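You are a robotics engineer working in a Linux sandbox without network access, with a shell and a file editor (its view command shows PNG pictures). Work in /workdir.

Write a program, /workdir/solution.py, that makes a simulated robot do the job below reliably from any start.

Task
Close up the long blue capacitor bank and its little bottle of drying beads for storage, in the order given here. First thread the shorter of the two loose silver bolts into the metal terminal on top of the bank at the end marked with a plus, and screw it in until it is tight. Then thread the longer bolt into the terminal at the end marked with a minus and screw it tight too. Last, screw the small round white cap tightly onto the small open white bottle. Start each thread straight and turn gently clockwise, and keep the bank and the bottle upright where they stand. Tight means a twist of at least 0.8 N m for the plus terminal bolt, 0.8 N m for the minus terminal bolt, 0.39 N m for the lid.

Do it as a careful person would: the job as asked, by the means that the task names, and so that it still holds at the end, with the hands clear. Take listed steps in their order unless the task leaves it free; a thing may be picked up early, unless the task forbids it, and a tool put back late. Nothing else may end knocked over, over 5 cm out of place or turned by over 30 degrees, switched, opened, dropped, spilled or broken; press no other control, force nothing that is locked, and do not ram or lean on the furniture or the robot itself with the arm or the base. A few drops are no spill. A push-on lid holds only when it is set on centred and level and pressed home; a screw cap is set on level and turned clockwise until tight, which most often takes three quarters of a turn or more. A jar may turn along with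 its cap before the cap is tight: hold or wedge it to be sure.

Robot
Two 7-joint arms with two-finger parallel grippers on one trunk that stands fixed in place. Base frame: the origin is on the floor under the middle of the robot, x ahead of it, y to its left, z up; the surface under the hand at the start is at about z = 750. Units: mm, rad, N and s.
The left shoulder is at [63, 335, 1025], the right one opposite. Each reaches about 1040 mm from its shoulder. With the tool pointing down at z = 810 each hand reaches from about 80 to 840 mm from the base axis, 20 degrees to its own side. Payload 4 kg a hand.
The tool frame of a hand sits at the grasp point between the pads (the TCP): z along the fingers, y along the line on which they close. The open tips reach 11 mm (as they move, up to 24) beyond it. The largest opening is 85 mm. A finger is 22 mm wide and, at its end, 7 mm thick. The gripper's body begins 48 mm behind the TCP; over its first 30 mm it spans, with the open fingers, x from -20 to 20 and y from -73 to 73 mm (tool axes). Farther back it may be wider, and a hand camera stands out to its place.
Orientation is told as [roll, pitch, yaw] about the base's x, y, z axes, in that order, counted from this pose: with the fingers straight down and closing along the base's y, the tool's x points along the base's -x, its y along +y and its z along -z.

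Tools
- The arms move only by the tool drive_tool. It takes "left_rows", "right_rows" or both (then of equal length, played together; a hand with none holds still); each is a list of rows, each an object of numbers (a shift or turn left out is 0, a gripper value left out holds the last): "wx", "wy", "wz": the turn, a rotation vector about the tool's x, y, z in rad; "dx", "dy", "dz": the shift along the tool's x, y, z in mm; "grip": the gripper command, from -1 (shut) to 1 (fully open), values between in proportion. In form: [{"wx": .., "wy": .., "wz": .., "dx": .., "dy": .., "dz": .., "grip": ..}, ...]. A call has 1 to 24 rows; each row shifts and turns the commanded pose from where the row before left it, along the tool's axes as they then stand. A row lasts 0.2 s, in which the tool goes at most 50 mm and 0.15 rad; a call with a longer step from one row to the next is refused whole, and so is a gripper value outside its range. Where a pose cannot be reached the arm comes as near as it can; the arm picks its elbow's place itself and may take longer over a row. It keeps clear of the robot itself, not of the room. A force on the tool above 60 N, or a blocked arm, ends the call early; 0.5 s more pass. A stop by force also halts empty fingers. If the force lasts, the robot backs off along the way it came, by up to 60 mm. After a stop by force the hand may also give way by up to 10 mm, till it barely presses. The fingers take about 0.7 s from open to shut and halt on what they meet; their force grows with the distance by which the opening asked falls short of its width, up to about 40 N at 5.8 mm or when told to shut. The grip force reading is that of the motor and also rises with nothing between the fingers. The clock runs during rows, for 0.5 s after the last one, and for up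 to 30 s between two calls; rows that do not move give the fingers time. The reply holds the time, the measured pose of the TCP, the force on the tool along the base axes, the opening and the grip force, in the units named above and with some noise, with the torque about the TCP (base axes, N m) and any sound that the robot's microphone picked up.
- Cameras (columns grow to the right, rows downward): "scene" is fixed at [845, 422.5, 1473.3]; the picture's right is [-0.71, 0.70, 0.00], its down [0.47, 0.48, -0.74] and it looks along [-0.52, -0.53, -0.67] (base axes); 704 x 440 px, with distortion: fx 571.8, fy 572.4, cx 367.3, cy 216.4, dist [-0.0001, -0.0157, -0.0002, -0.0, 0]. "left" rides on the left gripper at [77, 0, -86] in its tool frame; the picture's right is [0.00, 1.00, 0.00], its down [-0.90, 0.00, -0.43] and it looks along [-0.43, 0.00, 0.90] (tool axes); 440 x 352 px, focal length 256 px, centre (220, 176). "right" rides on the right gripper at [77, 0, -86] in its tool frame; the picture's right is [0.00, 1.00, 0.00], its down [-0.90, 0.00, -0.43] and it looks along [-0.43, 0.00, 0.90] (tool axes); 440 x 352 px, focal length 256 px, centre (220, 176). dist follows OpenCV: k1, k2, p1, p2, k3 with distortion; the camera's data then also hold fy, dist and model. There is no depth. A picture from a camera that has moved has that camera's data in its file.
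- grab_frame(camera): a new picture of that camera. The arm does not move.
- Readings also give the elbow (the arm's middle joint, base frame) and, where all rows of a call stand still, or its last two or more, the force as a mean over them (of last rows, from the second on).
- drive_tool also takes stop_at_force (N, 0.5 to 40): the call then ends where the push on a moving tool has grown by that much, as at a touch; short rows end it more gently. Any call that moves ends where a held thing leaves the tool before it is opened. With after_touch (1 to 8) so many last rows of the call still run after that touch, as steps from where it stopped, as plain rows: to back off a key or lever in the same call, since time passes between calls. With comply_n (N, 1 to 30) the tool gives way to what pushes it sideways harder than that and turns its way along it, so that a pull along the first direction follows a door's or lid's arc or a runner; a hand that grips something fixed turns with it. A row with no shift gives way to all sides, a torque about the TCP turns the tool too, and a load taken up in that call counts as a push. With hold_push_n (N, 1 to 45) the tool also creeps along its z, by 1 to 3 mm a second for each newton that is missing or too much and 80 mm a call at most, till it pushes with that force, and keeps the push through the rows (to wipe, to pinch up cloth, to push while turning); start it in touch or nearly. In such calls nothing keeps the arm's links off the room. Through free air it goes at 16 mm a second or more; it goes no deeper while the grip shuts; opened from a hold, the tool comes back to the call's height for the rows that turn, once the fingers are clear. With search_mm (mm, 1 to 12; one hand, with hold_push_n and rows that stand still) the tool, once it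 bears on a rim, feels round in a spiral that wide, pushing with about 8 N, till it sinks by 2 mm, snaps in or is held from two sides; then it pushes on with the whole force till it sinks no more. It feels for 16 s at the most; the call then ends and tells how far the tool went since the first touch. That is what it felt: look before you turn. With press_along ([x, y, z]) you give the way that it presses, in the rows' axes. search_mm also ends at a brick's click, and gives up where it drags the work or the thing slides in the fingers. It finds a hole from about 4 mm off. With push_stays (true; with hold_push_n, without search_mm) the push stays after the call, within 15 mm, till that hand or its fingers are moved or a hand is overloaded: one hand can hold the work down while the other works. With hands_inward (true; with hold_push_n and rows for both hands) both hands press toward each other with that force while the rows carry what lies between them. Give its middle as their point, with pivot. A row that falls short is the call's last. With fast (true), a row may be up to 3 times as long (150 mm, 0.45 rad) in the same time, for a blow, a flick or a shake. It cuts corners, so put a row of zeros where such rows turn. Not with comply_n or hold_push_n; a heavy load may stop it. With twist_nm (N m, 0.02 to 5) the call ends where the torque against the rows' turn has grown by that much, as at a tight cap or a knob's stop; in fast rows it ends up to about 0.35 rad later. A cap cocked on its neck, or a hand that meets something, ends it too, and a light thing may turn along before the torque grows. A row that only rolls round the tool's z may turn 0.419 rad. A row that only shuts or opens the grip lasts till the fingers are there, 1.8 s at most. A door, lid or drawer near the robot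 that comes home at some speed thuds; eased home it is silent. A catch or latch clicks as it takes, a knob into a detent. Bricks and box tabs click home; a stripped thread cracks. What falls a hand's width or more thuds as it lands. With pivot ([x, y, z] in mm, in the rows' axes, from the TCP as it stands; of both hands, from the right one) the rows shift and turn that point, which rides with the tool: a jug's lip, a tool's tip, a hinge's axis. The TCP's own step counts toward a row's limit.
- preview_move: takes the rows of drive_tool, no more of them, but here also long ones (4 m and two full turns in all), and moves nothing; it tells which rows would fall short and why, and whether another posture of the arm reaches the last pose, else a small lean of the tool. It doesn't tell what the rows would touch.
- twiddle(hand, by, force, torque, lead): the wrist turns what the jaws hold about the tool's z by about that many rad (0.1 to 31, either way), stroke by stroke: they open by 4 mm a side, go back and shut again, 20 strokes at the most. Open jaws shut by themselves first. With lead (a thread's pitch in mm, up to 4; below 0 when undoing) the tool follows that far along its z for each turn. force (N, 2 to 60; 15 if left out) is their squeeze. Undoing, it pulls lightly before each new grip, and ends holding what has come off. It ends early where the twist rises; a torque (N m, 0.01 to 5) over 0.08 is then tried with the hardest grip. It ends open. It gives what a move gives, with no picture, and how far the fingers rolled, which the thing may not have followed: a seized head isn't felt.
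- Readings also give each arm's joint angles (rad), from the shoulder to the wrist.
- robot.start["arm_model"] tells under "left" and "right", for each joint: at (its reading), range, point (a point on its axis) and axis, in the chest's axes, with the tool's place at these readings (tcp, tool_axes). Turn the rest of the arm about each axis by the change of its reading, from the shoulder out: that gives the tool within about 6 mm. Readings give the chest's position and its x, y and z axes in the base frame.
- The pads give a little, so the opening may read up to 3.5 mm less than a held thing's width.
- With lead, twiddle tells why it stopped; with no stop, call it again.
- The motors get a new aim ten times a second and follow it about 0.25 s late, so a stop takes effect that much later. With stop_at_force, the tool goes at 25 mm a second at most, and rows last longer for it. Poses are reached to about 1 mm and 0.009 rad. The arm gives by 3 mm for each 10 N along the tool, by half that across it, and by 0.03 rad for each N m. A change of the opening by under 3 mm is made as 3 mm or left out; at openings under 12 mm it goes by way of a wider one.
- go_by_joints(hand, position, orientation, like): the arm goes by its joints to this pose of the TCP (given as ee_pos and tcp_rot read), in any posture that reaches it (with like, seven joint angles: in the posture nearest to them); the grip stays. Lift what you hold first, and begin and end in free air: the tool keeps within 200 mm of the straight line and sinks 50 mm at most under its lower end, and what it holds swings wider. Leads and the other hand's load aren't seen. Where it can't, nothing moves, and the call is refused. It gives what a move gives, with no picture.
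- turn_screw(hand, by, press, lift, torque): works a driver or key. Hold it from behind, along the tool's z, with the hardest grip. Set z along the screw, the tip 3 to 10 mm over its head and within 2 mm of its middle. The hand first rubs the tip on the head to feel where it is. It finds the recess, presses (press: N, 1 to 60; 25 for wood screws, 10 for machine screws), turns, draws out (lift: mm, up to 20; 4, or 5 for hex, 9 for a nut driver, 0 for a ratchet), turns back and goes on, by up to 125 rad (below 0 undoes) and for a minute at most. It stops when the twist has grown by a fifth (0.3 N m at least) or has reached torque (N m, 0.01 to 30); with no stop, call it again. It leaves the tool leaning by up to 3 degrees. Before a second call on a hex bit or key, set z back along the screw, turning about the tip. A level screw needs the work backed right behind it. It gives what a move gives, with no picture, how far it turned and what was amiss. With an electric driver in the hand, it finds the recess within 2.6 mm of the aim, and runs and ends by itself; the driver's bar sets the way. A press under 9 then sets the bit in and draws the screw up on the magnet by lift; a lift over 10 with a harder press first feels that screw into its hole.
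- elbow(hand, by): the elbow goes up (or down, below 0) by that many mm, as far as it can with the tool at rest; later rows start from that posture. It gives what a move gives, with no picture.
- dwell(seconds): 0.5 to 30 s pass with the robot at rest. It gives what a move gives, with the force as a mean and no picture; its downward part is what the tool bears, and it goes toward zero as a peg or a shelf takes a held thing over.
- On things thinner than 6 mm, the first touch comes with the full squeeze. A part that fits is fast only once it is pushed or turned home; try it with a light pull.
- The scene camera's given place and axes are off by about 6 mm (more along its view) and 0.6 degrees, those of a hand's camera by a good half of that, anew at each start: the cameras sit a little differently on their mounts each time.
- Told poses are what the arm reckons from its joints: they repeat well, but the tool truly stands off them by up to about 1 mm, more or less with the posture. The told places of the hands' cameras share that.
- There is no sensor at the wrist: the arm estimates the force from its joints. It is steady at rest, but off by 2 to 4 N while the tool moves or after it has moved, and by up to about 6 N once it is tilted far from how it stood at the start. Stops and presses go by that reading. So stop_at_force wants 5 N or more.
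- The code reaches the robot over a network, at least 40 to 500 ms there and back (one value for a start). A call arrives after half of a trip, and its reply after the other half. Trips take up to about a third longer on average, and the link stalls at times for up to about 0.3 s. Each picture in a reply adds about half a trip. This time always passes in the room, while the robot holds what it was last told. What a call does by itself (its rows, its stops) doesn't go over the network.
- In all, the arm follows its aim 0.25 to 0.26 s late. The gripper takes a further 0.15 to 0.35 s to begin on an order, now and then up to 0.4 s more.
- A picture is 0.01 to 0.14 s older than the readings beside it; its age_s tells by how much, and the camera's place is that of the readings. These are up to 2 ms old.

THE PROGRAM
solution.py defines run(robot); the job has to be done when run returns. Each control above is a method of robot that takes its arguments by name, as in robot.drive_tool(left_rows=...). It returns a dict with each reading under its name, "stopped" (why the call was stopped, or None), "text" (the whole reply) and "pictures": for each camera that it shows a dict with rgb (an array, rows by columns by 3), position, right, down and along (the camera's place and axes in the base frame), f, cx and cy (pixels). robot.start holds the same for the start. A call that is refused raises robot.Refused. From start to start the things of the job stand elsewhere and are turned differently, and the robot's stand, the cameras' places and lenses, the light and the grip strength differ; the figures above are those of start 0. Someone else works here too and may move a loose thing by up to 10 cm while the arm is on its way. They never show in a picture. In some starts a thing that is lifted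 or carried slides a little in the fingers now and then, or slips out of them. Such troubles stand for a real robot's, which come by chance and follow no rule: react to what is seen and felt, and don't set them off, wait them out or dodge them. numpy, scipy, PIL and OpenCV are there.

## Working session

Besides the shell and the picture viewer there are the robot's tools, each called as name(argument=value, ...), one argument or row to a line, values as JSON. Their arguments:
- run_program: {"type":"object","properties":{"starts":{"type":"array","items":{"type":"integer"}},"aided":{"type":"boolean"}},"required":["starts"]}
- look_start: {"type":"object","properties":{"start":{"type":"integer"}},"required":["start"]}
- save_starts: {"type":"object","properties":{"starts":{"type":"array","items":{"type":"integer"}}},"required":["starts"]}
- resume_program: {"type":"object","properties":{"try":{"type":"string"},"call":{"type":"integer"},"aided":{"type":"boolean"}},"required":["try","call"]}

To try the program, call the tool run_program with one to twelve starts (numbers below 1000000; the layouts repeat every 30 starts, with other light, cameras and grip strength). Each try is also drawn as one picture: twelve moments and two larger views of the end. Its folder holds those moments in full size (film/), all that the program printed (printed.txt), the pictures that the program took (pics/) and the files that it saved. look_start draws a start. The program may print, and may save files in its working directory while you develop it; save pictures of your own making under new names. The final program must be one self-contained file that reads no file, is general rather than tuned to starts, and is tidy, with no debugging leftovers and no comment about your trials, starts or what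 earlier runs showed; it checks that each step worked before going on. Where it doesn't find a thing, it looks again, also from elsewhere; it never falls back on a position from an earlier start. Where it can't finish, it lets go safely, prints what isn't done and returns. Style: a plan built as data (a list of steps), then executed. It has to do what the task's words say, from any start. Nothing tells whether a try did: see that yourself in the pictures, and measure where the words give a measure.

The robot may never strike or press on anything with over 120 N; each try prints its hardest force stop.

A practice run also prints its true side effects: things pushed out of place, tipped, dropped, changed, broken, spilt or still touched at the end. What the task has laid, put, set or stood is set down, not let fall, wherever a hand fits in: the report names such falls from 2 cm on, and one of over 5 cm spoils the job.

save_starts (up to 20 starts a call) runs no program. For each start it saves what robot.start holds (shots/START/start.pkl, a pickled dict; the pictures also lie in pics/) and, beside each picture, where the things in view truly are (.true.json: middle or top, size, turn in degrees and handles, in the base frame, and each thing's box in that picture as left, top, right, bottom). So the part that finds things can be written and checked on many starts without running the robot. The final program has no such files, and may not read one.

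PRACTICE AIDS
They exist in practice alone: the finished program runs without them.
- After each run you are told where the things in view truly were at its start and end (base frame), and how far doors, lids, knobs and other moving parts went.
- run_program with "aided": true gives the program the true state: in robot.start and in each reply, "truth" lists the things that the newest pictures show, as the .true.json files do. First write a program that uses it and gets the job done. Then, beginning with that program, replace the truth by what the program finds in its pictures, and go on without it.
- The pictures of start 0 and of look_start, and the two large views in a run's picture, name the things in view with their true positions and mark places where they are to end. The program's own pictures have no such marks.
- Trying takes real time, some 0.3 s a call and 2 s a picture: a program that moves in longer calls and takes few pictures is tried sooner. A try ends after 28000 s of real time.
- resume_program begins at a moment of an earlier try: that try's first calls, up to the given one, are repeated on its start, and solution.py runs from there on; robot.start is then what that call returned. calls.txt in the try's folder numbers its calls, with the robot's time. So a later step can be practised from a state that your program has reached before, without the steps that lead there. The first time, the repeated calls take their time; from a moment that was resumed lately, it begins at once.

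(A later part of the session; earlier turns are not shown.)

```bash
cd /workdir; sed -n 860,1280p solution.py | cut -c1-170
```

```text
def carries(arm, posts, held, points, angles, dips, liking=1.0, opening=35.0, lift=LIFT):
    """Ways to bring held, told in the tool's axes, from a first point, bearing and dip to the last, raised by lift."""
    axes = np.array([pointing(angle, dip) for angle, dip in zip(np.linspace(*angles, 25), np.linspace(*dips, 25))])
    positions = np.linspace(*points, 25)[:, None] - axes @ held
    path = list(zip(positions + lift * UP, axes))
    way_in, way_out = descent(arm, positions[0], axes[0]), descent(arm, positions[-1], axes[-1])[::-1]
    merits, joints, _, _ = postures(arm, posts, way_in + path[4:-1:4] + way_out, opening)
    merits = merits * (merits > 0.03) * liking / (1 + apart(*points) / 300)
    return [Move(merits[i], arm, *points, dips[0] > QUARTER, opening, joints[i],
                 *([(place[i], tool[i]) for place, tool in way] for way in (way_in, path, way_out[1:]))) for i in np.flatnonzero(merits)]


def side_holds(holder, posts, point, hold):
    """Merit, bearing and first posture of each way to hold from the side, with balls for its arm and hand."""
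    angles = np.repeat(np.arange(60) * np.pi / 30, 12)
    poses = [side_pose(point, angles, hold, BACK_OFF, SWING_HEIGHT - hold.low), side_pose(point, angles, hold, BACK_OFF),
             side_pose(point, angles, hold), side_pose(point, angles - hold.swing, hold)]
    merits, joints, links, hands = postures(holder, posts, poses, hold.opening, resting=4 if hold.low > BANK_TOP else 0)
    best = (np.argsort(-merits.reshape(60, -1), 1)[:, :3] + 12 * np.arange(60)[:, None]).ravel()
    return [(merits[i], angles[i], joints[i], links[i, 2:], hands[i, 2]) for i in best if merits[i] > 0.01]


def top_holds(turner, posts, point, dip):
    """Merit of reaching point from above at each of 60 bearings, with balls for the arm and the hand."""
    bearings = np.arange(60) * np.pi / 30
    pose = tips_at(np.tile(point, (60, 1)), bearings, dip)
    (joints,), reached = turner.follow([pose], np.zeros((60, 7)))
    hands, links = hand_balls(*pose, 40.0), turner.link_balls(joints)
    room = clearance(hands[:, 4 if point[2] > BANK_TOP else 0:], posts, table=False)
    reached = reached * turner.ease(at_height(point, max(point[2], TABLE + 160)), pose[1])
    return reached * ramp(abs(wrap(bearings - turner.facing(point))), 3.0, 2.0) * ramp(room, 0, 8), links, hands


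def stances(arms, posts, point, hold, turnings, liking=np.ones_like):
    """Ways for one hand to hold from the side while the other turns from above at point, best first."""
    found = []
    for holder, turner in (arms, arms[::-1]):
        above = {dip: top_holds(turner, posts, point, dip) for dip in {turning.dip for turning in turnings}}
        for merit, angle, joints, links, hand in side_holds(holder, posts, point, hold):
            passage, spot = gateway(turner, point, angle, hold.passing, np.vstack([*links, hand, [*(point + 45 * UP), 20]]))
            for turning in turnings:
                ease, upper_links, upper_hand = above[turning.dip]
                swept = np.rint((angle + turning.first - np.linspace(0, turning.stroke, 9)) * 30 / np.pi).astype(int) % 60
                upper = np.r_[upper_links[swept[4]], upper_hand[swept[4]]]
                between = min(gap_between(links, upper).min(), gap_between(hand, upper_links[swept[4]]))
                total = merit * passage * turning.favour * ease[swept].min() * ramp(between, 0, 70) * liking(angle)
                found.append(Stance(total, holder, turner, hold, angle, joints, turning, spot))
    return sorted((stance for stance in found if stance.merit > 0.002), key=lambda stance: -stance.merit)


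class Table:
    """What is known of the things on the table, and how the arms get about among them and look at them."""

    def __init__(self, robot):
        self.link = Link(robot)
        self.arms = Arm(self.link, "left"), Arm(self.link, "right")
        self.places, self.mounted, self.homes, self.lost, self.lying = {}, {}, {}, {}, {}
        self.clutter, self.pictures, self.first_bare, self.surveys, self.bottle_lie = [], [], None, 0, 0.0

    def other(self, arm):
        return self.arms[arm is self.arms[0]]

    def posts(self, without=()):
        """What stands on the table, as upright posts and walls: start, end, radius, top."""
        sizes = {name: (WASHER_RADIUS, length - WASHER_UP) for name, length in BOLT_LENGTH.items()}
        sizes.update(cap=(CAP_RADIUS, 0.0), bottle=(BOTTLE_AXES[0], 10.0))
        places = {**self.places, **{name: self.places[base] + WASHER_UP * UP for name, base in self.mounted.items()}}
        posts = [(places[name], places[name], radius, places[name][2] + rise)
                 for name, (radius, rise) in sizes.items() if name in places and name not in without]
        if "plus" in places:
            unseen = max(BOLT_LENGTH.get(name, 0.0) for name in ["bank", *self.lost])
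            posts.append((places["plus"], places["minus"], BANK_RADIUS, TERMINAL_Z + unseen))
        return posts + ([] if "clutter" in without else [(point, point, 8.0, TABLE + 110) for point in self.clutter])

    def floor(self, start, end):
        """The lowest TCP height at which an empty upright hand passes from start to end."""
        path = np.linspace(start, end, 20)
        tops = [top for a, b, radius, top in self.posts() if beside(path, a, b).min() < radius + 110]
        return max(tops + [TABLE + 70 if "plus" in self.places else TERMINAL_Z]) + FINGERTIP + 12

    def travel(self, arm, position, axes, **options):
        """Up, across and down."""
        height = self.floor(arm.position, position) + arm.hanging
        if arm.position[2] < height - 3:
            arm.move(at_height(arm.position, height))
        if position[2] < height - 3:
            arm.move(at_height(position, height), axes)
        arm.move(position, axes, **options)

    def park(self, arm):
        if apart(arm.position, arm.berth[0]) > 20:
            with contextlib.suppress(OutOfReach):
                self.travel(arm, *arm.berth)
            arm.swing_upright(*arm.berth)

    def views(self):
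        return [View(picture, arm.camera_error) for arm, picture in self.pictures]

    def look(self, arm):
        """A new view past wide open fingers, kept for the search for things."""
        if arm.opening < WIDEST - 5:
            arm.grip(WIDEST)
        view = arm.view()
        self.pictures.append((arm, view.picture))
        return view

    def look_closely(self, point, slant, arm=None, low=False):
        """Two views of point from either side. Near the bank they run along its wall; low ones are taken from beside it."""
        arm = arm or min(self.arms, key=lambda arm: apart(arm.shoulder, point))
        self.park(self.other(arm))
        away, views = off_line(point, self.places["plus"], self.places["minus"]), []
        angle = bearing(away) if BANK_RADIUS < np.linalg.norm(away) < 160 else arm.facing(point) + 0.5 * np.sin(self.surveys - 1)
        beside_wall = at_height(point + max(0, BANK_RADIUS + 100 - np.linalg.norm(away)) * heading(angle), TABLE + 130)
        for side in (-1, 1):
            axes = pointing(angle + side * QUARTER)
            for above in [beside_wall] * low + [at_height(point, self.floor(point, point) + 25)]:
                place = above + (slant * (above[2] - CAMERA[2] - point[2]) - CAMERA[0]) * axes[:, 0]
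                place += min(0, FARTHEST_LOOK - apart(place, arm.shoulder)) * heading(arm.facing(place))
                if arm.ease(place, axes) and clearance(hand_balls(place, axes, WIDEST), self.posts() + TRUNK) > 15:
                    break
            with contextlib.suppress(OutOfReach):
                self.travel(arm, place, axes)
            views.append(self.look(arm))
        return views

    def survey(self):
        """Take pictures from high above; each further survey takes them from other places."""
        self.pictures = []
        if not self.surveys:
            for arm in self.arms:
                self.pictures.append((arm, self.link.robot.start["pictures"][arm.name]))
                arm.swing_upright(*arm.berth)
        shift = min(self.surveys, 1) * heading(2.4 * self.surveys)
        self.surveys += 1
        for arm, outlooks in zip(self.arms, OUTLOOKS):
            self.park(self.other(arm))
            for x, y, degrees in outlooks:
                with contextlib.suppress(OutOfReach):
                    self.travel(arm, [x, y, SWING_HEIGHT + 10] + 40 * shift, pointing(np.radians(degrees) + 0.5 * shift[1]))
                self.look(arm)

    def find_cap(self):
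        """Find the cap on the table or, once it has been handled, on the bottle."""
        views = self.views()
        score, place = max(candidates(views, "cap") + [(0.0, None)], key=by_score)
        if score > 0.35:
            self.places["cap"] = place
            self.mounted.pop("cap", None)
            self.lost.pop("cap", None)
        elif "cap" not in self.places and "cap" not in self.mounted:
            if "bottle" not in self.places or support(views, "capped bottle", at_height(self.places["bottle"], CAPPED_Z)) < 0.25:
                raise Setback("the cap is not to be seen")
            self.mounted["cap"] = "bottle"

    def calibrate(self, hand):
        """Find how a hand's camera sits on its mount by looking at the cap from six sides."""
        arm = self.arms[hand == "right"]
        self.park(self.other(arm))
        cap, views, centres = self.places["cap"], [], []
        for side, back, aside, rise in [(1, 60, 0, 120), (1, 10, -60, 0), (1, 10, 60, 0), (-1, 10, -60, 0), (-1, 10, 60, 0), (-1, 60, 0, 120)]:
            axes = pointing(arm.facing(cap) + side * QUARTER)
            self.travel(arm, at_height(cap - axes @ [back, aside, 0], self.floor(cap, cap) + rise), axes)
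            views.append(self.look(arm))
            centres.append(sight(views[-1], "cap", cap, 25, CAP_RADIUS))
        error, cap, misfit = mount_error(views, centres)
        if misfit > 1.0:
            raise Setback("the sightings of the cap disagree")
        arm.camera_error, self.places["cap"] = error, cap

    def find_bank(self):
        """Find both terminals; once their signs are known, each keeps the name of the nearer old place."""
        views, known = self.views(), [self.places[end] for end in ("plus", "minus") if end in self.places]
        found = candidates(views, "terminal") + (candidates(views, "washer") if known else [])
        pairs = [(one * two, a, b) for one, a in found for two, b in found
                 if min(one, two) > 0.15 and abs(apart(a, b) - TERMINAL_SPAN) < 8
                 and (not known or apart(a, known[0]) < apart(b, known[0]))]
        if pairs:
            ends = max(pairs, key=by_score)[1:]
            if not known or max(map(apart, ends, known)) > 4:
                self.places["plus"], self.places["minus"] = (at_height(end, TERMINAL_Z) for end in ends)
        elif not any(score > 0.3 and apart(place, end) < 4 for score, place in found for end in known):
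            raise Setback("the bank's terminals are not to be seen")

    def read_signs(self):
        ends = [self.places["plus"], self.places["minus"]]
        bars = [cross_bar(self.look_closely(end, 0.55), end, other) for end, other in (ends, ends[::-1])]
        if max(bars) < 0.35 or min(bars) > 0.5 * max(bars):
            raise Setback("the signs on the bank cannot be told apart")
        self.places["plus"], self.places["minus"] = ends if bars[0] > bars[1] else ends[::-1]

    def find_bottle(self):
        """Try the likeliest spots, and the bottle's last known place."""
        views, capped = self.views(), "cap" in self.mounted
        found = [bottle_match(views, place, capped) for place in spots(views, "capped bottle" if capped else "bottle")]
        likely = [place for score, place, _ in sorted(found, key=by_score, reverse=True)[:3] if score > 0.1]
        if not any(map(self.bottle_at, likely + [place for name, place in self.places.items() if name == "bottle"])):
            raise Setback("the bottle is not to be seen")

    def bottle_at(self, place):
        """Look from close by whether the bottle is at place; if so, note where and how it stands."""
        score, mouth, lie = bottle_match(self.look_closely(place, STEEP), place, "cap" in self.mounted)
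        if score > 0.35:
            self.places["bottle"], self.bottle_lie = mouth, lie
        return score > 0.35

    def look_where_lost(self, name):
        """Take pictures on both sides of where a thing left the fingers."""
        if name in self.lost:
            across = np.cross(UP, unit(self.places["plus"] - self.places["minus"]))
            for side in (-70, 70):
                self.look_closely(at_height(self.lost[name], TABLE) + side * across, SLANT)

    def bolt_spots(self, views, bolt):
        """Whether it would stand there, and the points to try for a bolt: upright on the table and, once work has begun, otherwise."""
        def ranked(points, z, search):
            found = [bolt_match(views, at_height(point, z), BOLT_LENGTH[bolt], search=search)[:2] for point in points]
            return distinct([match for match in found if match[0] > 0.11], 12)

        yield True, ranked(spots(views, "bolt"), TABLE, 8)
        if self.homes:
            yield False, fresh_spots(self.first_bare, views, self.lost.get(bolt, self.homes[bolt]))
            yield True, ranked(np.linspace(self.places["plus"], self.places["minus"], 8), BANK_TOP, 25)

    def vacant(self, foot):
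        """Whether a loose bolt may be at foot: not where something else is known to be."""
        if any(apart(foot, start) < 25 for start, end, _, _ in self.posts(["clutter"]) if start is end):
            return False
        from_wall = beside(foot, self.places["plus"], self.places["minus"]) - BANK_RADIUS
        if from_wall < 40:
            return from_wall > -3 or foot[2] > TABLE
        return not self.homes or self.first_bare[table_cells(foot, 15)].mean() > 0.4

    def find_bolt(self, bolt):
        """Find a bolt by its outline."""
        if bolt in self.mounted:
            return
        self.places.pop(bolt, None)
        self.look_where_lost(bolt)
        for upright, feet in self.bolt_spots(self.views(), bolt):
            if any(self.bolt_at(bolt, foot, upright) for foot in list(filter(self.vacant, feet))[:4]):
                return
        raise Setback(f"the {bolt} is not to be seen")

    def bolt_at(self, bolt, foot, upright):
        """Look from close by whether this bolt, not the one of the other length, is at foot; if so, note where and how."""
        views = self.look_closely(foot, SLANT) if upright else self.look_closely(foot, STEEP, low=True)
        washers, qualities = zip(*(fit_outline(view, foot + (BOLT_LENGTH[bolt] - WASHER_UP) * UP, 25, WASHER_RADIUS) for view in views))
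        if not upright and min(qualities) > 0.7 and apart(*washers) < 3:
            return self.note_bolt(bolt, at_height(washers[0], TABLE), -UP)
        matches = {name: bolt_match(views, foot, length, upright, 8 if upright else 45) for name, length in BOLT_LENGTH.items()}
        score, foot, axis = matches.pop(bolt)
        least = max(0.22 if upright and foot[2] < BANK_TOP else 0.25, matches.popitem()[1][0] + 0.08 * upright)
        if score < least or score < 0.35 and not self.vacant(foot):
            return False
        if upright and np.mean([fit_outline(view, foot + WASHER_UP * UP, 3, WASHER_RADIUS)[1] for view in views]) < 0.3:
            return False
        return self.note_bolt(bolt, foot, axis)

    def note_bolt(self, bolt, foot, axis):
        self.places[bolt], self.lying[bolt] = foot + WASHER_UP * UP, axis
        self.lost.pop(bolt, None)
        if axis[2] > 0.5:
            del self.lying[bolt]
        return True

    def find_clutter(self):
        """Note where other things stand and, the first time, where the bolts do and where the table is bare but for them."""
        if not self.homes:
            self.homes = {bolt: self.places[bolt] for bolt in BOLT_LENGTH}
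            self.first_bare = np.any([bare_table(self.views())[1], *(table_cells(home, 50) for home in self.homes.values())], 0)
        points = other_things(self.views(), self.places.get("cap", self.places["bottle"]))
        for start, end, radius, _ in self.posts(["clutter"]):
            points = points[beside(points, start, end) > radius + 42]
        self.clutter = list(points)


def peak(twists):
    """The greatest mean of three readings in a row."""
    return np.convolve(twists, np.ones(3) / 3).max()


def ring(radius):
    return list(radius * heading(np.arange(6) * np.pi / 3))


def held_swing(arm, view, forward):
    """The turn by which the bolt in a hand has left the upright; forward is the camera's side of it."""
    span = BOLT_SPAN[arm.load.name]
    return bolt_swing(view, arm.position + arm.axes @ arm.load.centre + span * UP, span + 0.8, forward)


class Job(Table):
    """The work of the hands."""

    def __init__(self, robot):
        super().__init__(robot)
        self.stance, self.lean, self.to_turn = None, None, {}

    def carrier(self):
        return next(arm for arm in self.arms if arm.load)

    def reach(self, arm, name, *how):
        """The best way for an arm to reach down to a thing; a way that comes near the clutter counts for less."""
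        clear, close = (reach_down(arm, self.posts(without), self.places[name], *how) for without in ([name], [name, "clutter"]))
        return max(clear, close._replace(merit=0.1 * close.merit), key=by_score)

    def pick(self, name, locate, width, hanging, reach):
        """Take a thing from above; locate(view, guess, search) tells where it is, twice on the way down."""
        arm, axes, place = reach.arm, reach.axes, self.places[name]
        self.park(self.other(arm))
        arm.grip(width + 17)
        self.travel(arm, place + reach.offset + (reach.depth + 47) * UP, axes, within=1.5)
        place = locate(arm.view(), place, 14)
        arm.move(place + reach.offset + (reach.depth + 15) * UP, axes, within=0.5)
        self.places[name] = place = locate(arm.view(), place, 4)
        arm.move(place + reach.offset, axes, step=5, within=0.5, stop_at_force=10)
        arm.take(name, width)
        arm.load = Load(name, width, hanging, (self.places.pop(name), axes), (place - arm.position) @ arm.axes, np.eye(3))
        arm.rise(LIFT)
        arm.check_load()

    def hover(self, arm):
        """Hold a load a little above the place where it is to be set down."""
        place, axes = arm.load.origin
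        axes = axes @ arm.load.righting
        position = place + 22 * UP - axes @ arm.load.centre
        if apart(arm.position, position) < 30:
            arm.move(position, axes)
        else:
            self.travel(arm, position, axes)

    def put_back(self, arm):
        with contextlib.suppress(Setback):
            self.hover(arm)
        for _ in range(8):
            if arm.feel_down(36):
                return

    def flange_grip(self, bolt, slant):
        """Where a lying bolt's washer is in the axes of a hand that takes it at a slant, and the dip that brings it upright."""
        dip = slant + np.arcsin(self.lying[bolt][2])
        return [4, 0, FINGERTIP - 7 * (1 - np.sin(slant)) / np.cos(slant)] - BOLT_SPAN[bolt] * UP @ pointing(0.0, dip), dip

    def open_spots(self, start, posts, distances):
        """The three roomiest spots of bare table that lie at these distances from start, with a free way to them."""
        def room(goal):
            path = np.pad(np.linspace(start, goal, 10)[3:], [(0, 0), (0, 1)])[:, None]
            gaps = clearance(path, posts, table=False).clip(max=130)
            return (gaps.min() > WASHER_RADIUS) * (gaps[-1] + gaps.mean()) * self.first_bare[table_cells(goal, 60)].mean() ** 2

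        goals = np.vstack([start + distance * heading(np.arange(16) * np.pi / 8) for distance in distances])
        rated = [(room(goal), goal) for goal in goals if self.first_bare[table_cells(goal, 50)].mean() > 0.8]
        return distinct(filter(by_score, rated), 70)[:3]

    def lifting_moves(self, bolt, arm, posts):
        """Ways to take a lying bolt by its flange and tip it upright, or to lay it so that this can be done next."""
        def tippings(start, goal, lies, slant):
            held, dip = self.flange_grip(bolt, slant)
            angles = lies, lies + np.resize(np.linspace(-1.5, 1.5, 7), len(lies))
            return carries(arm, posts, held, (start, at_height(goal, TABLE + WASHER_UP)), angles, (QUARTER + slant, dip))

        def layings(goal, liking, lift):
            handy = tippings(goal, goal, np.repeat(np.arange(24) * np.pi / 12, 14), 0.62)
            for side in (1, -1) if handy else ():
                merits, lies = np.repeat([(move.merit, bearing(move.path[0][1][:, 0])) for move in handy], 4, 0).T
                first, held = np.full(len(lies), bearing(side * axis)), self.flange_grip(bolt, 0.0)[0] * [side, 1, 1]
                yield from carries(arm, posts, held, (washer, goal), (first, first + wrap(lies - bearing(axis))),
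                                   (QUARTER, QUARTER), liking * merits, lift=lift)

        axis = self.lying[bolt]
        washer = at_height(self.places[bolt] - (BOLT_LENGTH[bolt] / 2 - WASHER_UP) * axis, TABLE + WASHER_RADIUS)
        for spot in [washer, *self.open_spots(washer, posts, (60, 120, 200))]:
            for slant in (0.62, 0.42):
                yield from tippings(washer, spot, np.full(70, bearing(axis)), slant)
            yield from layings(spot, 0.2, LIFT)
        for spot in self.open_spots(at_height(self.homes[bolt], washer[2]), posts, (0, 150, 300)):
            yield from layings(spot, 0.06, OVER_BANK)

    def sliding_moves(self, bolt, arm, posts):
        """Ways to slide a bolt into the open, with the hand leaning off the bank's wall; one on its head is toppled too."""
        middle, away = at_height(self.places[bolt], TABLE + 10), off_line(self.places[bolt], self.places["plus"], self.places["minus"])
        spots = self.open_spots(middle, posts, (80, 160))[:2] + self.open_spots(middle, posts, (70,))
        for (rank, spot), (asides, liking), dip in itertools.product(enumerate(spots), SLIDES, (0.75, 1.0, 1.25)):
            angles, dips = bearing(-away) + np.outer(asides, np.ones(24)), (dip, dip - 0.35 * self.on_head(bolt))
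            yield from carries(arm, posts, [-3, 0, FINGERTIP - 3], (middle, spot), angles, dips, liking * 0.4 ** rank, 80.0, 2.0)

    def on_head(self, bolt):
        return self.lying[bolt][2] < -0.5

    def best_move(self, bolt):
        """The first way of handling a fallen bolt that has room, and its move; coming near the clutter is the last resort."""
        kinds = [(self.carry_over, self.lifting_moves)] * (not self.on_head(bolt)) + [(self.draw_out, self.sliding_moves)]
        for without, (perform, moves) in itertools.product([[bolt], [bolt, "clutter"]], kinds):
            found = [move for arm in self.arms for move in moves(bolt, arm, self.posts(without) + TRUNK)]
            if found:
                return perform, max(found, key=by_score)
        raise Setback(f"there is no room to take the fallen {bolt}")

    def stand_bolt(self, bolt):
        """Stand a fallen bolt on its foot again."""
        for _ in range(6):
            if bolt not in self.lying:
                return
            perform, move = self.best_move(bolt)
            self.come_down(move)
            del self.places[bolt]
            perform(bolt, move)
            for pose in move.way_out:
                move.arm.move(*pose)
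            move.arm.swing_upright(*move.arm.berth)
            if not self.bolt_at(bolt, at_height(move.goal, TABLE), move.upright):
                raise Setback(f"the {bolt} did not stay as it was set down")
        raise Setback(f"the {bolt} cannot be stood up")

    def come_down(self, move):
        arm, (entry, above, near, there) = move.arm, move.way_in
        self.park(self.other(arm))
        self.park(arm)
        arm.grip(move.opening)
```

```bash
cd /workdir; sed -n 1280,1670p solution.py | cut -c1-170
```

```text
        arm.grip(move.opening)
        if not arm.swing_to(*entry, move.joints):
            raise OutOfReach(f"the {arm.name} arm cannot take the planned posture")
        arm.move(*above)
        arm.move(*near, within=0.7, stop_at_force=15)
        arm.move(*there, step=5, within=0.5, stop_at_force=10)

    def draw_out(self, bolt, move):
        """Pinch a bolt however it comes to hand, and slide it over the table."""
        if move.arm.grip(0) < 3:
            raise Setback(f"the {move.arm.name} hand missed the {bolt}")
        move.arm.glide(move.path)
        move.arm.grip(move.opening)

    def carry_over(self, bolt, move):
        """Take a lying bolt, turn it just above the table, and set it down."""
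        arm, width = move.arm, 2 * FLANGE_RADIUS
        arm.take(bolt, width)
        arm.load = Load(bolt, width, 60.0, (move.goal, move.path[-1][1]), (move.start - arm.position) @ arm.axes, np.eye(3))
        arm.glide(move.path)
        for _ in range(3 * move.upright):
            self.hover(arm)
            arm.check_load()
            if not arm.load.allow_for(held_swing(arm, arm.view(), -heading(arm.angle)), arm.axes):
                break
        self.put_back(arm)
        arm.let_go()

    def bolt_leans(self, bolt, terminal):
        found = [way for way in leans(self.arms, self.places[terminal] + (BOLT_LENGTH[bolt] + 12) * UP) if way[0] > 0]
        if not found:
            raise Hopeless(f"the {terminal} terminal is out of reach")
        return found

    def pick_bolt(self, bolt, terminal):
        """Take a bolt by the flange under its head, well down the pads, leaning where reach or room call for it."""
        if bolt in self.mounted:
            return
        length = BOLT_LENGTH[bolt]
        flange = length - FLANGE_DOWN
        ways = [(merit * liking * reach.merit, reach, lean) for merit, arm, lean in self.bolt_leans(bolt, terminal)
                for depth, liking in GRIP_DEPTHS for reach in [self.reach(arm, bolt, flange - WASHER_UP, depth, lean.dip, 34)]]
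        merit, reach, self.lean = max(ways, key=by_score)
        if not merit:
            raise Setback(f"there is no room to take the {bolt}")
        views = self.look_closely(self.places[bolt] - WASHER_UP * UP, SLANT, reach.arm)

        def locate(view, guess, search):
            _, foot, _ = bolt_match(views, guess - WASHER_UP * UP, length, search=search)
            score, seen, _ = bolt_match([view], foot, length, search=search)
            washer, quality = fit_outline(view, foot + WASHER_UP * UP, search, WASHER_RADIUS)
            if not (score > 0.12 and apart(seen, foot) < 4 or quality > 0.55 and apart(washer, foot) < 2):
                raise Setback(f"the {bolt} is not where it was")
            return foot + WASHER_UP * UP

        self.pick(bolt, locate, 2 * FLANGE_RADIUS, flange, reach)

    def bolt_stroke(self, arm, hole):
        """First bearing, tool axes and length of a stroke that turns the held bolt, upright, on its hole."""
        ways = []
        for stroke in (self.lean.stroke, QUARTER):
            for aside in np.arange(-3, 4) * 0.55:
                angles = arm.facing(hole) + aside + stroke * np.linspace(0.5, -0.5, 5)
                axes = pointing(angles, self.lean.dip) @ arm.load.righting
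                ease = arm.ease(hole + (arm.hanging + 12) * UP - FINGERTIP * axes[..., 2], axes).min()
                ways.append((ease * stroke * (1 - 0.3 * abs(aside)) * (abs(aside) + stroke / 2 < 2.7), angles[0], axes[0], stroke))
        return max(ways, key=by_score)[1:]

    def start_bolt(self, bolt, terminal):
        """Stand the bolt on its hole, make sure by touch and sight that it is straight, and turn it until it catches."""
        if bolt in self.mounted:
            return
        arm, hole = self.carrier(), self.places[terminal]
        load = arm.load
        for attempt, offset in enumerate([0 * UP] * 6 + ring(2.2)):
            angle, axes, stroke = self.bolt_stroke(arm, hole)
            self.travel(arm, hole + (arm.hanging + 12) * UP - 35 * heading(angle) - FINGERTIP * axes[:, 2], axes, within=1.5)
            view = arm.view()
            self.places[terminal] = hole = sight(view, "terminal", hole, 14, TERMINAL_RADIUS)
            if attempt and load.allow_for(held_swing(arm, view, heading(angle)), axes):
                continue
            arm.move(hole + offset + (WASHER_UP + 15) * UP - axes @ load.centre, axes, within=0.7, stop_at_force=10)
            touched = arm.feel_down(29, force=7)
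            slid = (arm.position + axes @ load.centre - hole)[2] - WASHER_UP
            load.centre = load.centre - touched * slid * UP @ axes
            if touched and np.linalg.norm(held_swing(arm, arm.view(), heading(angle))) < 0.1:
                turned = arm.turn_about(hole + offset, stroke, hold_push_n=6, press_along=(-UP @ arm.axes).tolist())
                if self.thread_holds(arm):
                    arm.let_go()
                    self.mounted[bolt], self.to_turn[bolt] = terminal, 2 * np.pi * THREAD_TURNS - turned
                    return
            arm.rise(4)
        raise Setback("the thread did not catch")

    def thread_holds(self, arm):
        """Pull lightly on the held bolt: it has caught if it resists rather than rises."""
        height = arm.position[2]
        arm.drive([row(UP @ arm.axes)] * 9 + [{}])
        arm.check_load()
        if arm.position[2] - height + 0.25 * arm.read("contact_force")[2] > 2.5:
            return False
        arm.drive([row(-5 * UP @ arm.axes), {}])
        return True

    def run_down(self, bolt, terminal):
        """Turn a started bolt by its flange, stroke by stroke, for the length of its thread."""
        _, arm, lean = max(self.bolt_leans(bolt, terminal), key=by_score)
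        hole = self.places[terminal]
        axes = pointing(arm.facing(hole) + lean.stroke / 2, lean.dip)
        position = hole + (BOLT_LENGTH[bolt] - THREAD_DEPTH - FLANGE_DOWN) * UP + (7 - FINGERTIP) * axes[:, 2]
        self.park(self.other(arm))
        arm.grip(31)
        self.travel(arm, position + 28 * UP, axes, within=1.0)
        arm.move(position, axes, step=5, stop_at_force=10)
        while self.to_turn[bolt] > 0.1:
            stroke = min(lean.stroke, self.to_turn[bolt])
            arm.move(position, axes, within=0.7)
            arm.take(bolt, 2 * FLANGE_RADIUS)
            turned = arm.turn_about(hole, stroke, PITCH * stroke / (2 * np.pi))
            self.to_turn[bolt] = 0.0 if turned < stroke / 4 else self.to_turn[bolt] - turned
            arm.grip(31)
        arm.rise(35)
        self.places[terminal] = at_height(sight(arm.view(), "washer", at_height(hole, SEAT_Z), 9, WASHER_RADIUS), TERMINAL_Z)

    def take_stance(self, point, without, ways, liking=np.ones_like):
        """Choose how both hands work at point, and swing the holding one in, a little short of it."""
        for ignored in (without, without + ["clutter"]):
            posts = self.posts(ignored) + TRUNK
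            found = [stance for hold, turnings in ways for stance in stances(self.arms, posts, point, hold, turnings, liking)]
            while found:
                stance = max(found, key=by_score)
                holder, hold = stance.holder, stance.hold
                self.park(stance.turner)
                self.park(holder)
                holder.grip(hold.opening)
                if holder.swing_to(*side_pose(point, stance.angle, hold, BACK_OFF, SWING_HEIGHT - hold.low), stance.joints):
                    self.stance = stance, point
                    holder.move(*side_pose(point, stance.angle, hold, BACK_OFF, 70))
                    holder.move(*side_pose(point, stance.angle, hold, BACK_OFF, 12), stop_at_force=15)
                    return stance
                found = [other for other in found if abs(other.joints - stance.joints).max() > 0.3]
        raise Setback("the arms find no way to work there together")

    def bring_turner(self, opening):
        """Bring the upper hand in past the holding one, to above the work; gives its axes."""
        stance, point = self.stance
        above, axes = tips_at(at_height(point, stance.hold.passing - FINGERTIP), stance.angle + stance.turning.first, stance.turning.dip)
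        stance.turner.grip(opening)
        stance.turner.move(stance.gateway, axes)
        stance.turner.move(above, axes)
        return axes

    def leave_stance(self):
        (stance, point), self.stance = self.stance, None
        holder, turner = stance.holder, stance.turner
        for arm in (turner, holder):
            arm.let_go()
        with contextlib.suppress(Setback):
            if apart(turner.position, point) < 100:
                turner.move(at_height(turner.position, stance.hold.passing))
                turner.move(stance.gateway)
            self.park(turner)
        holder.grip(stance.hold.opening)
        holder.move(side_pose(point, holder.angle, stance.hold, BACK_OFF, 12)[0])
        holder.move(at_height(holder.position, SWING_HEIGHT))
        holder.swing_upright(*holder.berth)

    def turn_stepwise(self, centres, gauge, steps, enough=np.inf):
        """Turn hands clockwise about their centres in small steps; gives what gauge reads after each."""
        twists = []
        while len(twists) < steps and peak(twists + [0]) < enough:
            if self.link.drive({arm: arm.rows_about(centre, 0.04, step=0.021) + [{}] * 3 for arm, centre in centres.items()}):
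                raise Setback("a hand was stopped while it tightened")
            twists.append(gauge())
        return twists

    def tighten_bolt(self, bolt, terminal):
        """One hand's grip is too weak for the twist, so both take the washer, from the side and from above, and turn it."""
        washer = at_height(self.places[terminal], SEAT_Z)
        stance = self.take_stance(at_height(washer, BANK_TOP + 1), [bolt], WASHER_WAYS)
        holder, turner, hold = stance.holder, stance.turner, stance.hold
        holder.move(*side_pose(washer, stance.angle, hold, 30, 12), within=1.0)
        centre = sight(holder.view(), "washer", washer, 5, WASHER_RADIUS)
        holder.move(*side_pose(centre, stance.angle, hold, 0, 5), step=12, within=0.6, stop_at_force=10)
        holder.touch_down(20)
        holder.rise(1)
        axes = self.bring_turner(hold.opening)
        turner.move(at_height(washer, BANK_TOP + 40) - FINGERTIP * axes[:, 2], axes, within=1.0, stop_at_force=10)
        turner.move(at_height(washer, BANK_TOP + 10) - FINGERTIP * axes[:, 2], axes, within=0.5, stop_at_force=10)
        turner.touch_down(24)
        turner.rise(1.6)
        twist = self.twist_washer({holder: centre, turner: washer}, hold)
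        self.leave_stance()
        if not twist:
            self.to_turn[bolt] = 2 * np.pi
            raise Setback(f"the {bolt} still turns freely")
        if twist < BOLT_TWIST:
            print(f"The {bolt} is as tight as both hands can turn it, but they felt only {twist:.2f} N m.")

    def twist_washer(self, centres, hold):
        """Turn with both hands, pass by pass, until the twist is ample or grows no more; gives the twist, zero if not seated."""
        angles, steps, peaks, idle = {arm: arm.angle for arm in centres}, int(hold.swing / 0.04), [], 0.0

        def sweep(enough=np.inf):
            twists = self.turn_stepwise(centres, lambda: sum(arm.twist(centre) for arm, centre in centres.items()) - idle, steps, enough)
            self.link.drive({arm: [grip_row(hold.opening), {}, {}] for arm in centres})
            self.link.drive({arm: arm.rows_about(centre, wrap(arm.angle - angles[arm])) + [{}] for arm, centre in centres.items()})
            return twists

        idle, ample = np.mean(sweep()), 1.7 * BOLT_TWIST
        for _ in range(12):
            for arm in centres:
                arm.take("washer", 2 * WASHER_RADIUS)
            peaks.append(peak(sweep(ample)))
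            firm = sum(twist > 0.55 for twist in peaks)
            if max(peaks) >= ample or firm >= (3 if max(peaks) > 1.4 * BOLT_TWIST else 7):
                return max(peaks)
            if len(peaks) == 5 and not firm:
                break
        return 0.0

    def pick_cap(self):
        """Note how the bottle stands, and take the cap with the arm that reaches both best."""
        if "cap" in self.mounted:
            return
        if not self.bottle_at(self.places["bottle"]):
            raise Setback("the bottle is not where it was")
        ways = [(reach.merit * self.over_bottle(arm).merit, reach) for arm in self.arms
                for reach in [self.reach(arm, "cap", 0, CAP_HEIGHT - 2, QUARTER, 48)]]
        merit, reach = max(ways, key=by_score)
        if not merit:
            raise Setback("neither arm reaches both the cap and the bottle")
        self.pick("cap", lambda view, *near: sight(view, "cap", *near, CAP_RADIUS), 2 * CAP_RADIUS, CAP_HEIGHT, reach)

    def over_bottle(self, arm):
        return self.reach(arm, "bottle", CAPPED_Z - MOUTH_Z, CAP_HEIGHT - 2, QUARTER, 45)

    def set_cap(self):
        """Set the cap level on the neck; the height at which it touches tells whether it sits over the rim or on it."""
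        if "cap" in self.mounted:
            return
        arm, mouth = self.carrier(), self.places["bottle"]
        axes = self.over_bottle(arm).axes
        self.travel(arm, mouth + (CAP_HEIGHT + 62) * UP - axes @ arm.load.centre, axes, within=1.5)
        view = arm.view()
        self.places["bottle"] = mouth = sight(view, "bottle", mouth, 10, *MOUTH_AXES)
        hand, held = arm.position, arm.axes @ arm.load.centre
        cap = sight(view, "cap", hand + held, 10, CAP_RADIUS) - hand
        if apart(cap, held) > 1.2:
            arm.move(mouth + 6 * axes[:, 1] + (CAP_HEIGHT + 12) * UP - held, axes, within=1.0, stop_at_force=15)
            arm.touch_down(24)
            held[2] = MOUTH_Z + CAP_HEIGHT - arm.position[2]
            arm.rise(3)
            cap = sight(view, "cap", hand + held, 10, CAP_RADIUS) - hand
        else:
            arm.move(mouth + (CAP_HEIGHT + 12) * UP - cap, axes, within=1.0, stop_at_force=15)
        for offset in [0 * UP, *ring(1.0), *ring(2.0), *ring(3.2)]:
            arm.move(mouth + offset + (CAP_HEIGHT + 3) * UP - cap, axes, step=5, within=0.5)
            arm.touch_down(22)
            if arm.position[2] + cap[2] < CAPPED_Z + 2.8:
                arm.let_go()
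                self.mounted["cap"] = "bottle"
                arm.rise(25)
                return
            arm.rise(3)
        raise Setback("the cap does not go over the neck")

    def bottle_askew(self, angle):
        """How far the bottle's long axis is turned from a holding hand's bearing."""
        return wrap(2 * (self.bottle_lie - angle)) / 2

    def hold_bottle(self):
        """Hold the bottle from the side, best so that its oval body wedges against the cap's turn, and come down round the cap."""
        def liking(angle):
            return 0.2 + 0.8 * ramp(abs(self.bottle_askew(angle - 0.44)), 1.05, 0.7)

        cap = at_height(self.places["bottle"], CAPPED_Z)
        stance = self.take_stance(at_height(cap, MOUTH_Z - 5), ["bottle", "cap"], [(BOTTLE_HOLD, CAP_TURNINGS)], liking)
        holder, turner, hold = stance.holder, stance.turner, stance.hold
        holder.move(*side_pose(cap, stance.angle, hold, 45, 12), within=1.0, stop_at_force=15)
        sight(holder.view(), "cap", cap, 8, CAP_RADIUS)
        holder.move(*side_pose(cap, stance.angle, hold), step=12, within=0.6, stop_at_force=10)
        holder.take("bottle", sum(BOTTLE_AXES), 10)
        axes = self.bring_turner(46)
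        turner.move(cap + (FINGERTIP + 30) * UP, axes, within=1.0)
        cap = sight(turner.view(), "cap", cap, 14, CAP_RADIUS)
        self.places["bottle"] = at_height(cap, MOUTH_Z)
        turner.move(cap + (FINGERTIP - CAP_HEIGHT + 2.5) * UP, axes, step=10, within=0.5, stop_at_force=10)

    def screw_cap(self):
        """Turn the cap in strokes until it resists, then in small steps until it is tight."""
        stance, mouth = self.stance[0], self.places["bottle"]
        holder, turner, axes, idle = stance.holder, stance.turner, stance.turner.axes, 0.0

        def gauge():
            return (2 * turner.twist(mouth) - holder.twist(mouth)) / 3 - idle

        def regrip():
            turner.grip(44)
            turner.move(at_height(mouth, turner.position[2]), axes, within=0.7)
            turner.take("cap", 2 * CAP_RADIUS)

        idle = np.mean(self.turn_stepwise({turner: mouth}, gauge, 6))
        for _ in range(round(6 * np.pi / stance.turning.stroke)):
            regrip()
            stopped = turner.drive(turner.rows_about(mouth, stance.turning.stroke, step=0.1) + [{}], hold_push_n=6, twist_nm=0.3)
            if stopped or gauge() > 0.3:
                regrip()
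                if peak(self.turn_stepwise({turner: mouth}, gauge, 14, 1.45 * CAP_TWIST)) > 1.15 * CAP_TWIST:
                    break
        else:
            raise Setback("the cap does not get tight")
        self.square_bottle()
        self.leave_stance()

    def square_bottle(self):
        """Turn the bottle back by its cap if it went round in the holding hand, whose opening tells by how much."""
        stance, (long, short) = self.stance[0], BOTTLE_AXES
        before = self.bottle_askew(stance.angle)
        askew = np.arcsin(np.sqrt(ramp(((stance.holder.opening + 0.7) / 2) ** 2, short ** 2, long ** 2)))
        turned = (np.copysign(askew * (askew > 0.25), before) - before + 2.4) % np.pi - 2.4
        stance.holder.grip(stance.hold.opening)
        if abs(turned) > 0.25:
            stance.turner.drive(stance.turner.rows_about(self.places["bottle"], turned, step=0.05) + [{}])

    def back_off(self):
        """After a setback: put back what is carried, let go, and bring both hands clear."""
        for arm in self.arms:
            if arm.still_holds():
                with contextlib.suppress(Setback):
                    self.put_back(arm)
            if arm.load:
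                self.lost[arm.load.name] = arm.position
            arm.let_go()
        if self.stance:
            with contextlib.suppress(Setback):
                self.leave_stance()
        for arm in sorted(self.arms, key=lambda arm: arm.position[2], reverse=True):
            with contextlib.suppress(Setback):
                self.park(arm)


Step = collections.namedtuple("Step", "stage words action things", defaults=[()])

PLAN = [
    Step("search", "look over the table", Job.survey),
    Step("search", "find the cap", Job.find_cap),
    Step("left camera", "calibrate the left camera", Job.calibrate, ("left",)),
    Step("right camera", "calibrate the right camera", Job.calibrate, ("right",)),
    Step("search", "find the bank", Job.find_bank),
    Step("signs", "read the signs on the bank", Job.read_signs),
    Step("search", "find the bottle", Job.find_bottle),
    Step("search", "find the long bolt", Job.find_bolt, ("long bolt",)),
    Step("search", "find the short bolt", Job.find_bolt, ("short bolt",)),
    Step("search", "note what else is on the table", Job.find_clutter),
    Step("search", "stand the short bolt up if it lies", Job.stand_bolt, ("short bolt",)),
    Step("search", "stand the long bolt up if it lies", Job.stand_bolt, ("long bolt",)),
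    Step("plus", "pick up the short bolt", Job.pick_bolt, ("short bolt", "plus")),
    Step("plus", "thread the short bolt into the plus terminal", Job.start_bolt, ("short bolt", "plus")),
    Step("plus", "screw the short bolt in", Job.run_down, ("short bolt", "plus")),
    Step("plus", "tighten the short bolt", Job.tighten_bolt, ("short bolt", "plus")),
    Step("minus", "pick up the long bolt", Job.pick_bolt, ("long bolt", "minus")),
    Step("minus", "thread the long bolt into the minus terminal", Job.start_bolt, ("long bolt", "minus")),
    Step("minus", "screw the long bolt in", Job.run_down, ("long bolt", "minus")),
    Step("minus", "tighten the long bolt", Job.tighten_bolt, ("long bolt", "minus")),
    Step("cap", "pick up the cap", Job.pick_cap),
    Step("cap", "set the cap on the bottle", Job.set_cap),
    Step("cap", "take hold of the bottle", Job.hold_bottle),
    Step("cap", "screw the cap tight", Job.screw_cap),
]


def run(robot):
    """Work through the plan; a setback calls for a new search and for the steps of its own stage again."""
    job, done, setbacks = Job(robot), set(), collections.Counter()
    while len(done) < len(PLAN):
        step = next(step for step in PLAN if step not in done)
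        try:
            step.action(job, *step.things)
            done.add(step)
        except Setback as trouble:
            print(f"Could not {step.words}: {trouble}.")
            job.back_off()
            setbacks[step] += 1
            if setbacks[step] == TRIES or isinstance(trouble, Hopeless):
                left = [other.words for other in PLAN[PLAN.index(step):] if other not in done]
                print(f"Not done: {'; '.join(left)}.")
                return
            done -= {other for other in PLAN if other.stage in ("search", step.stage)}
    print("Both bolts and the cap are screwed on.")
```

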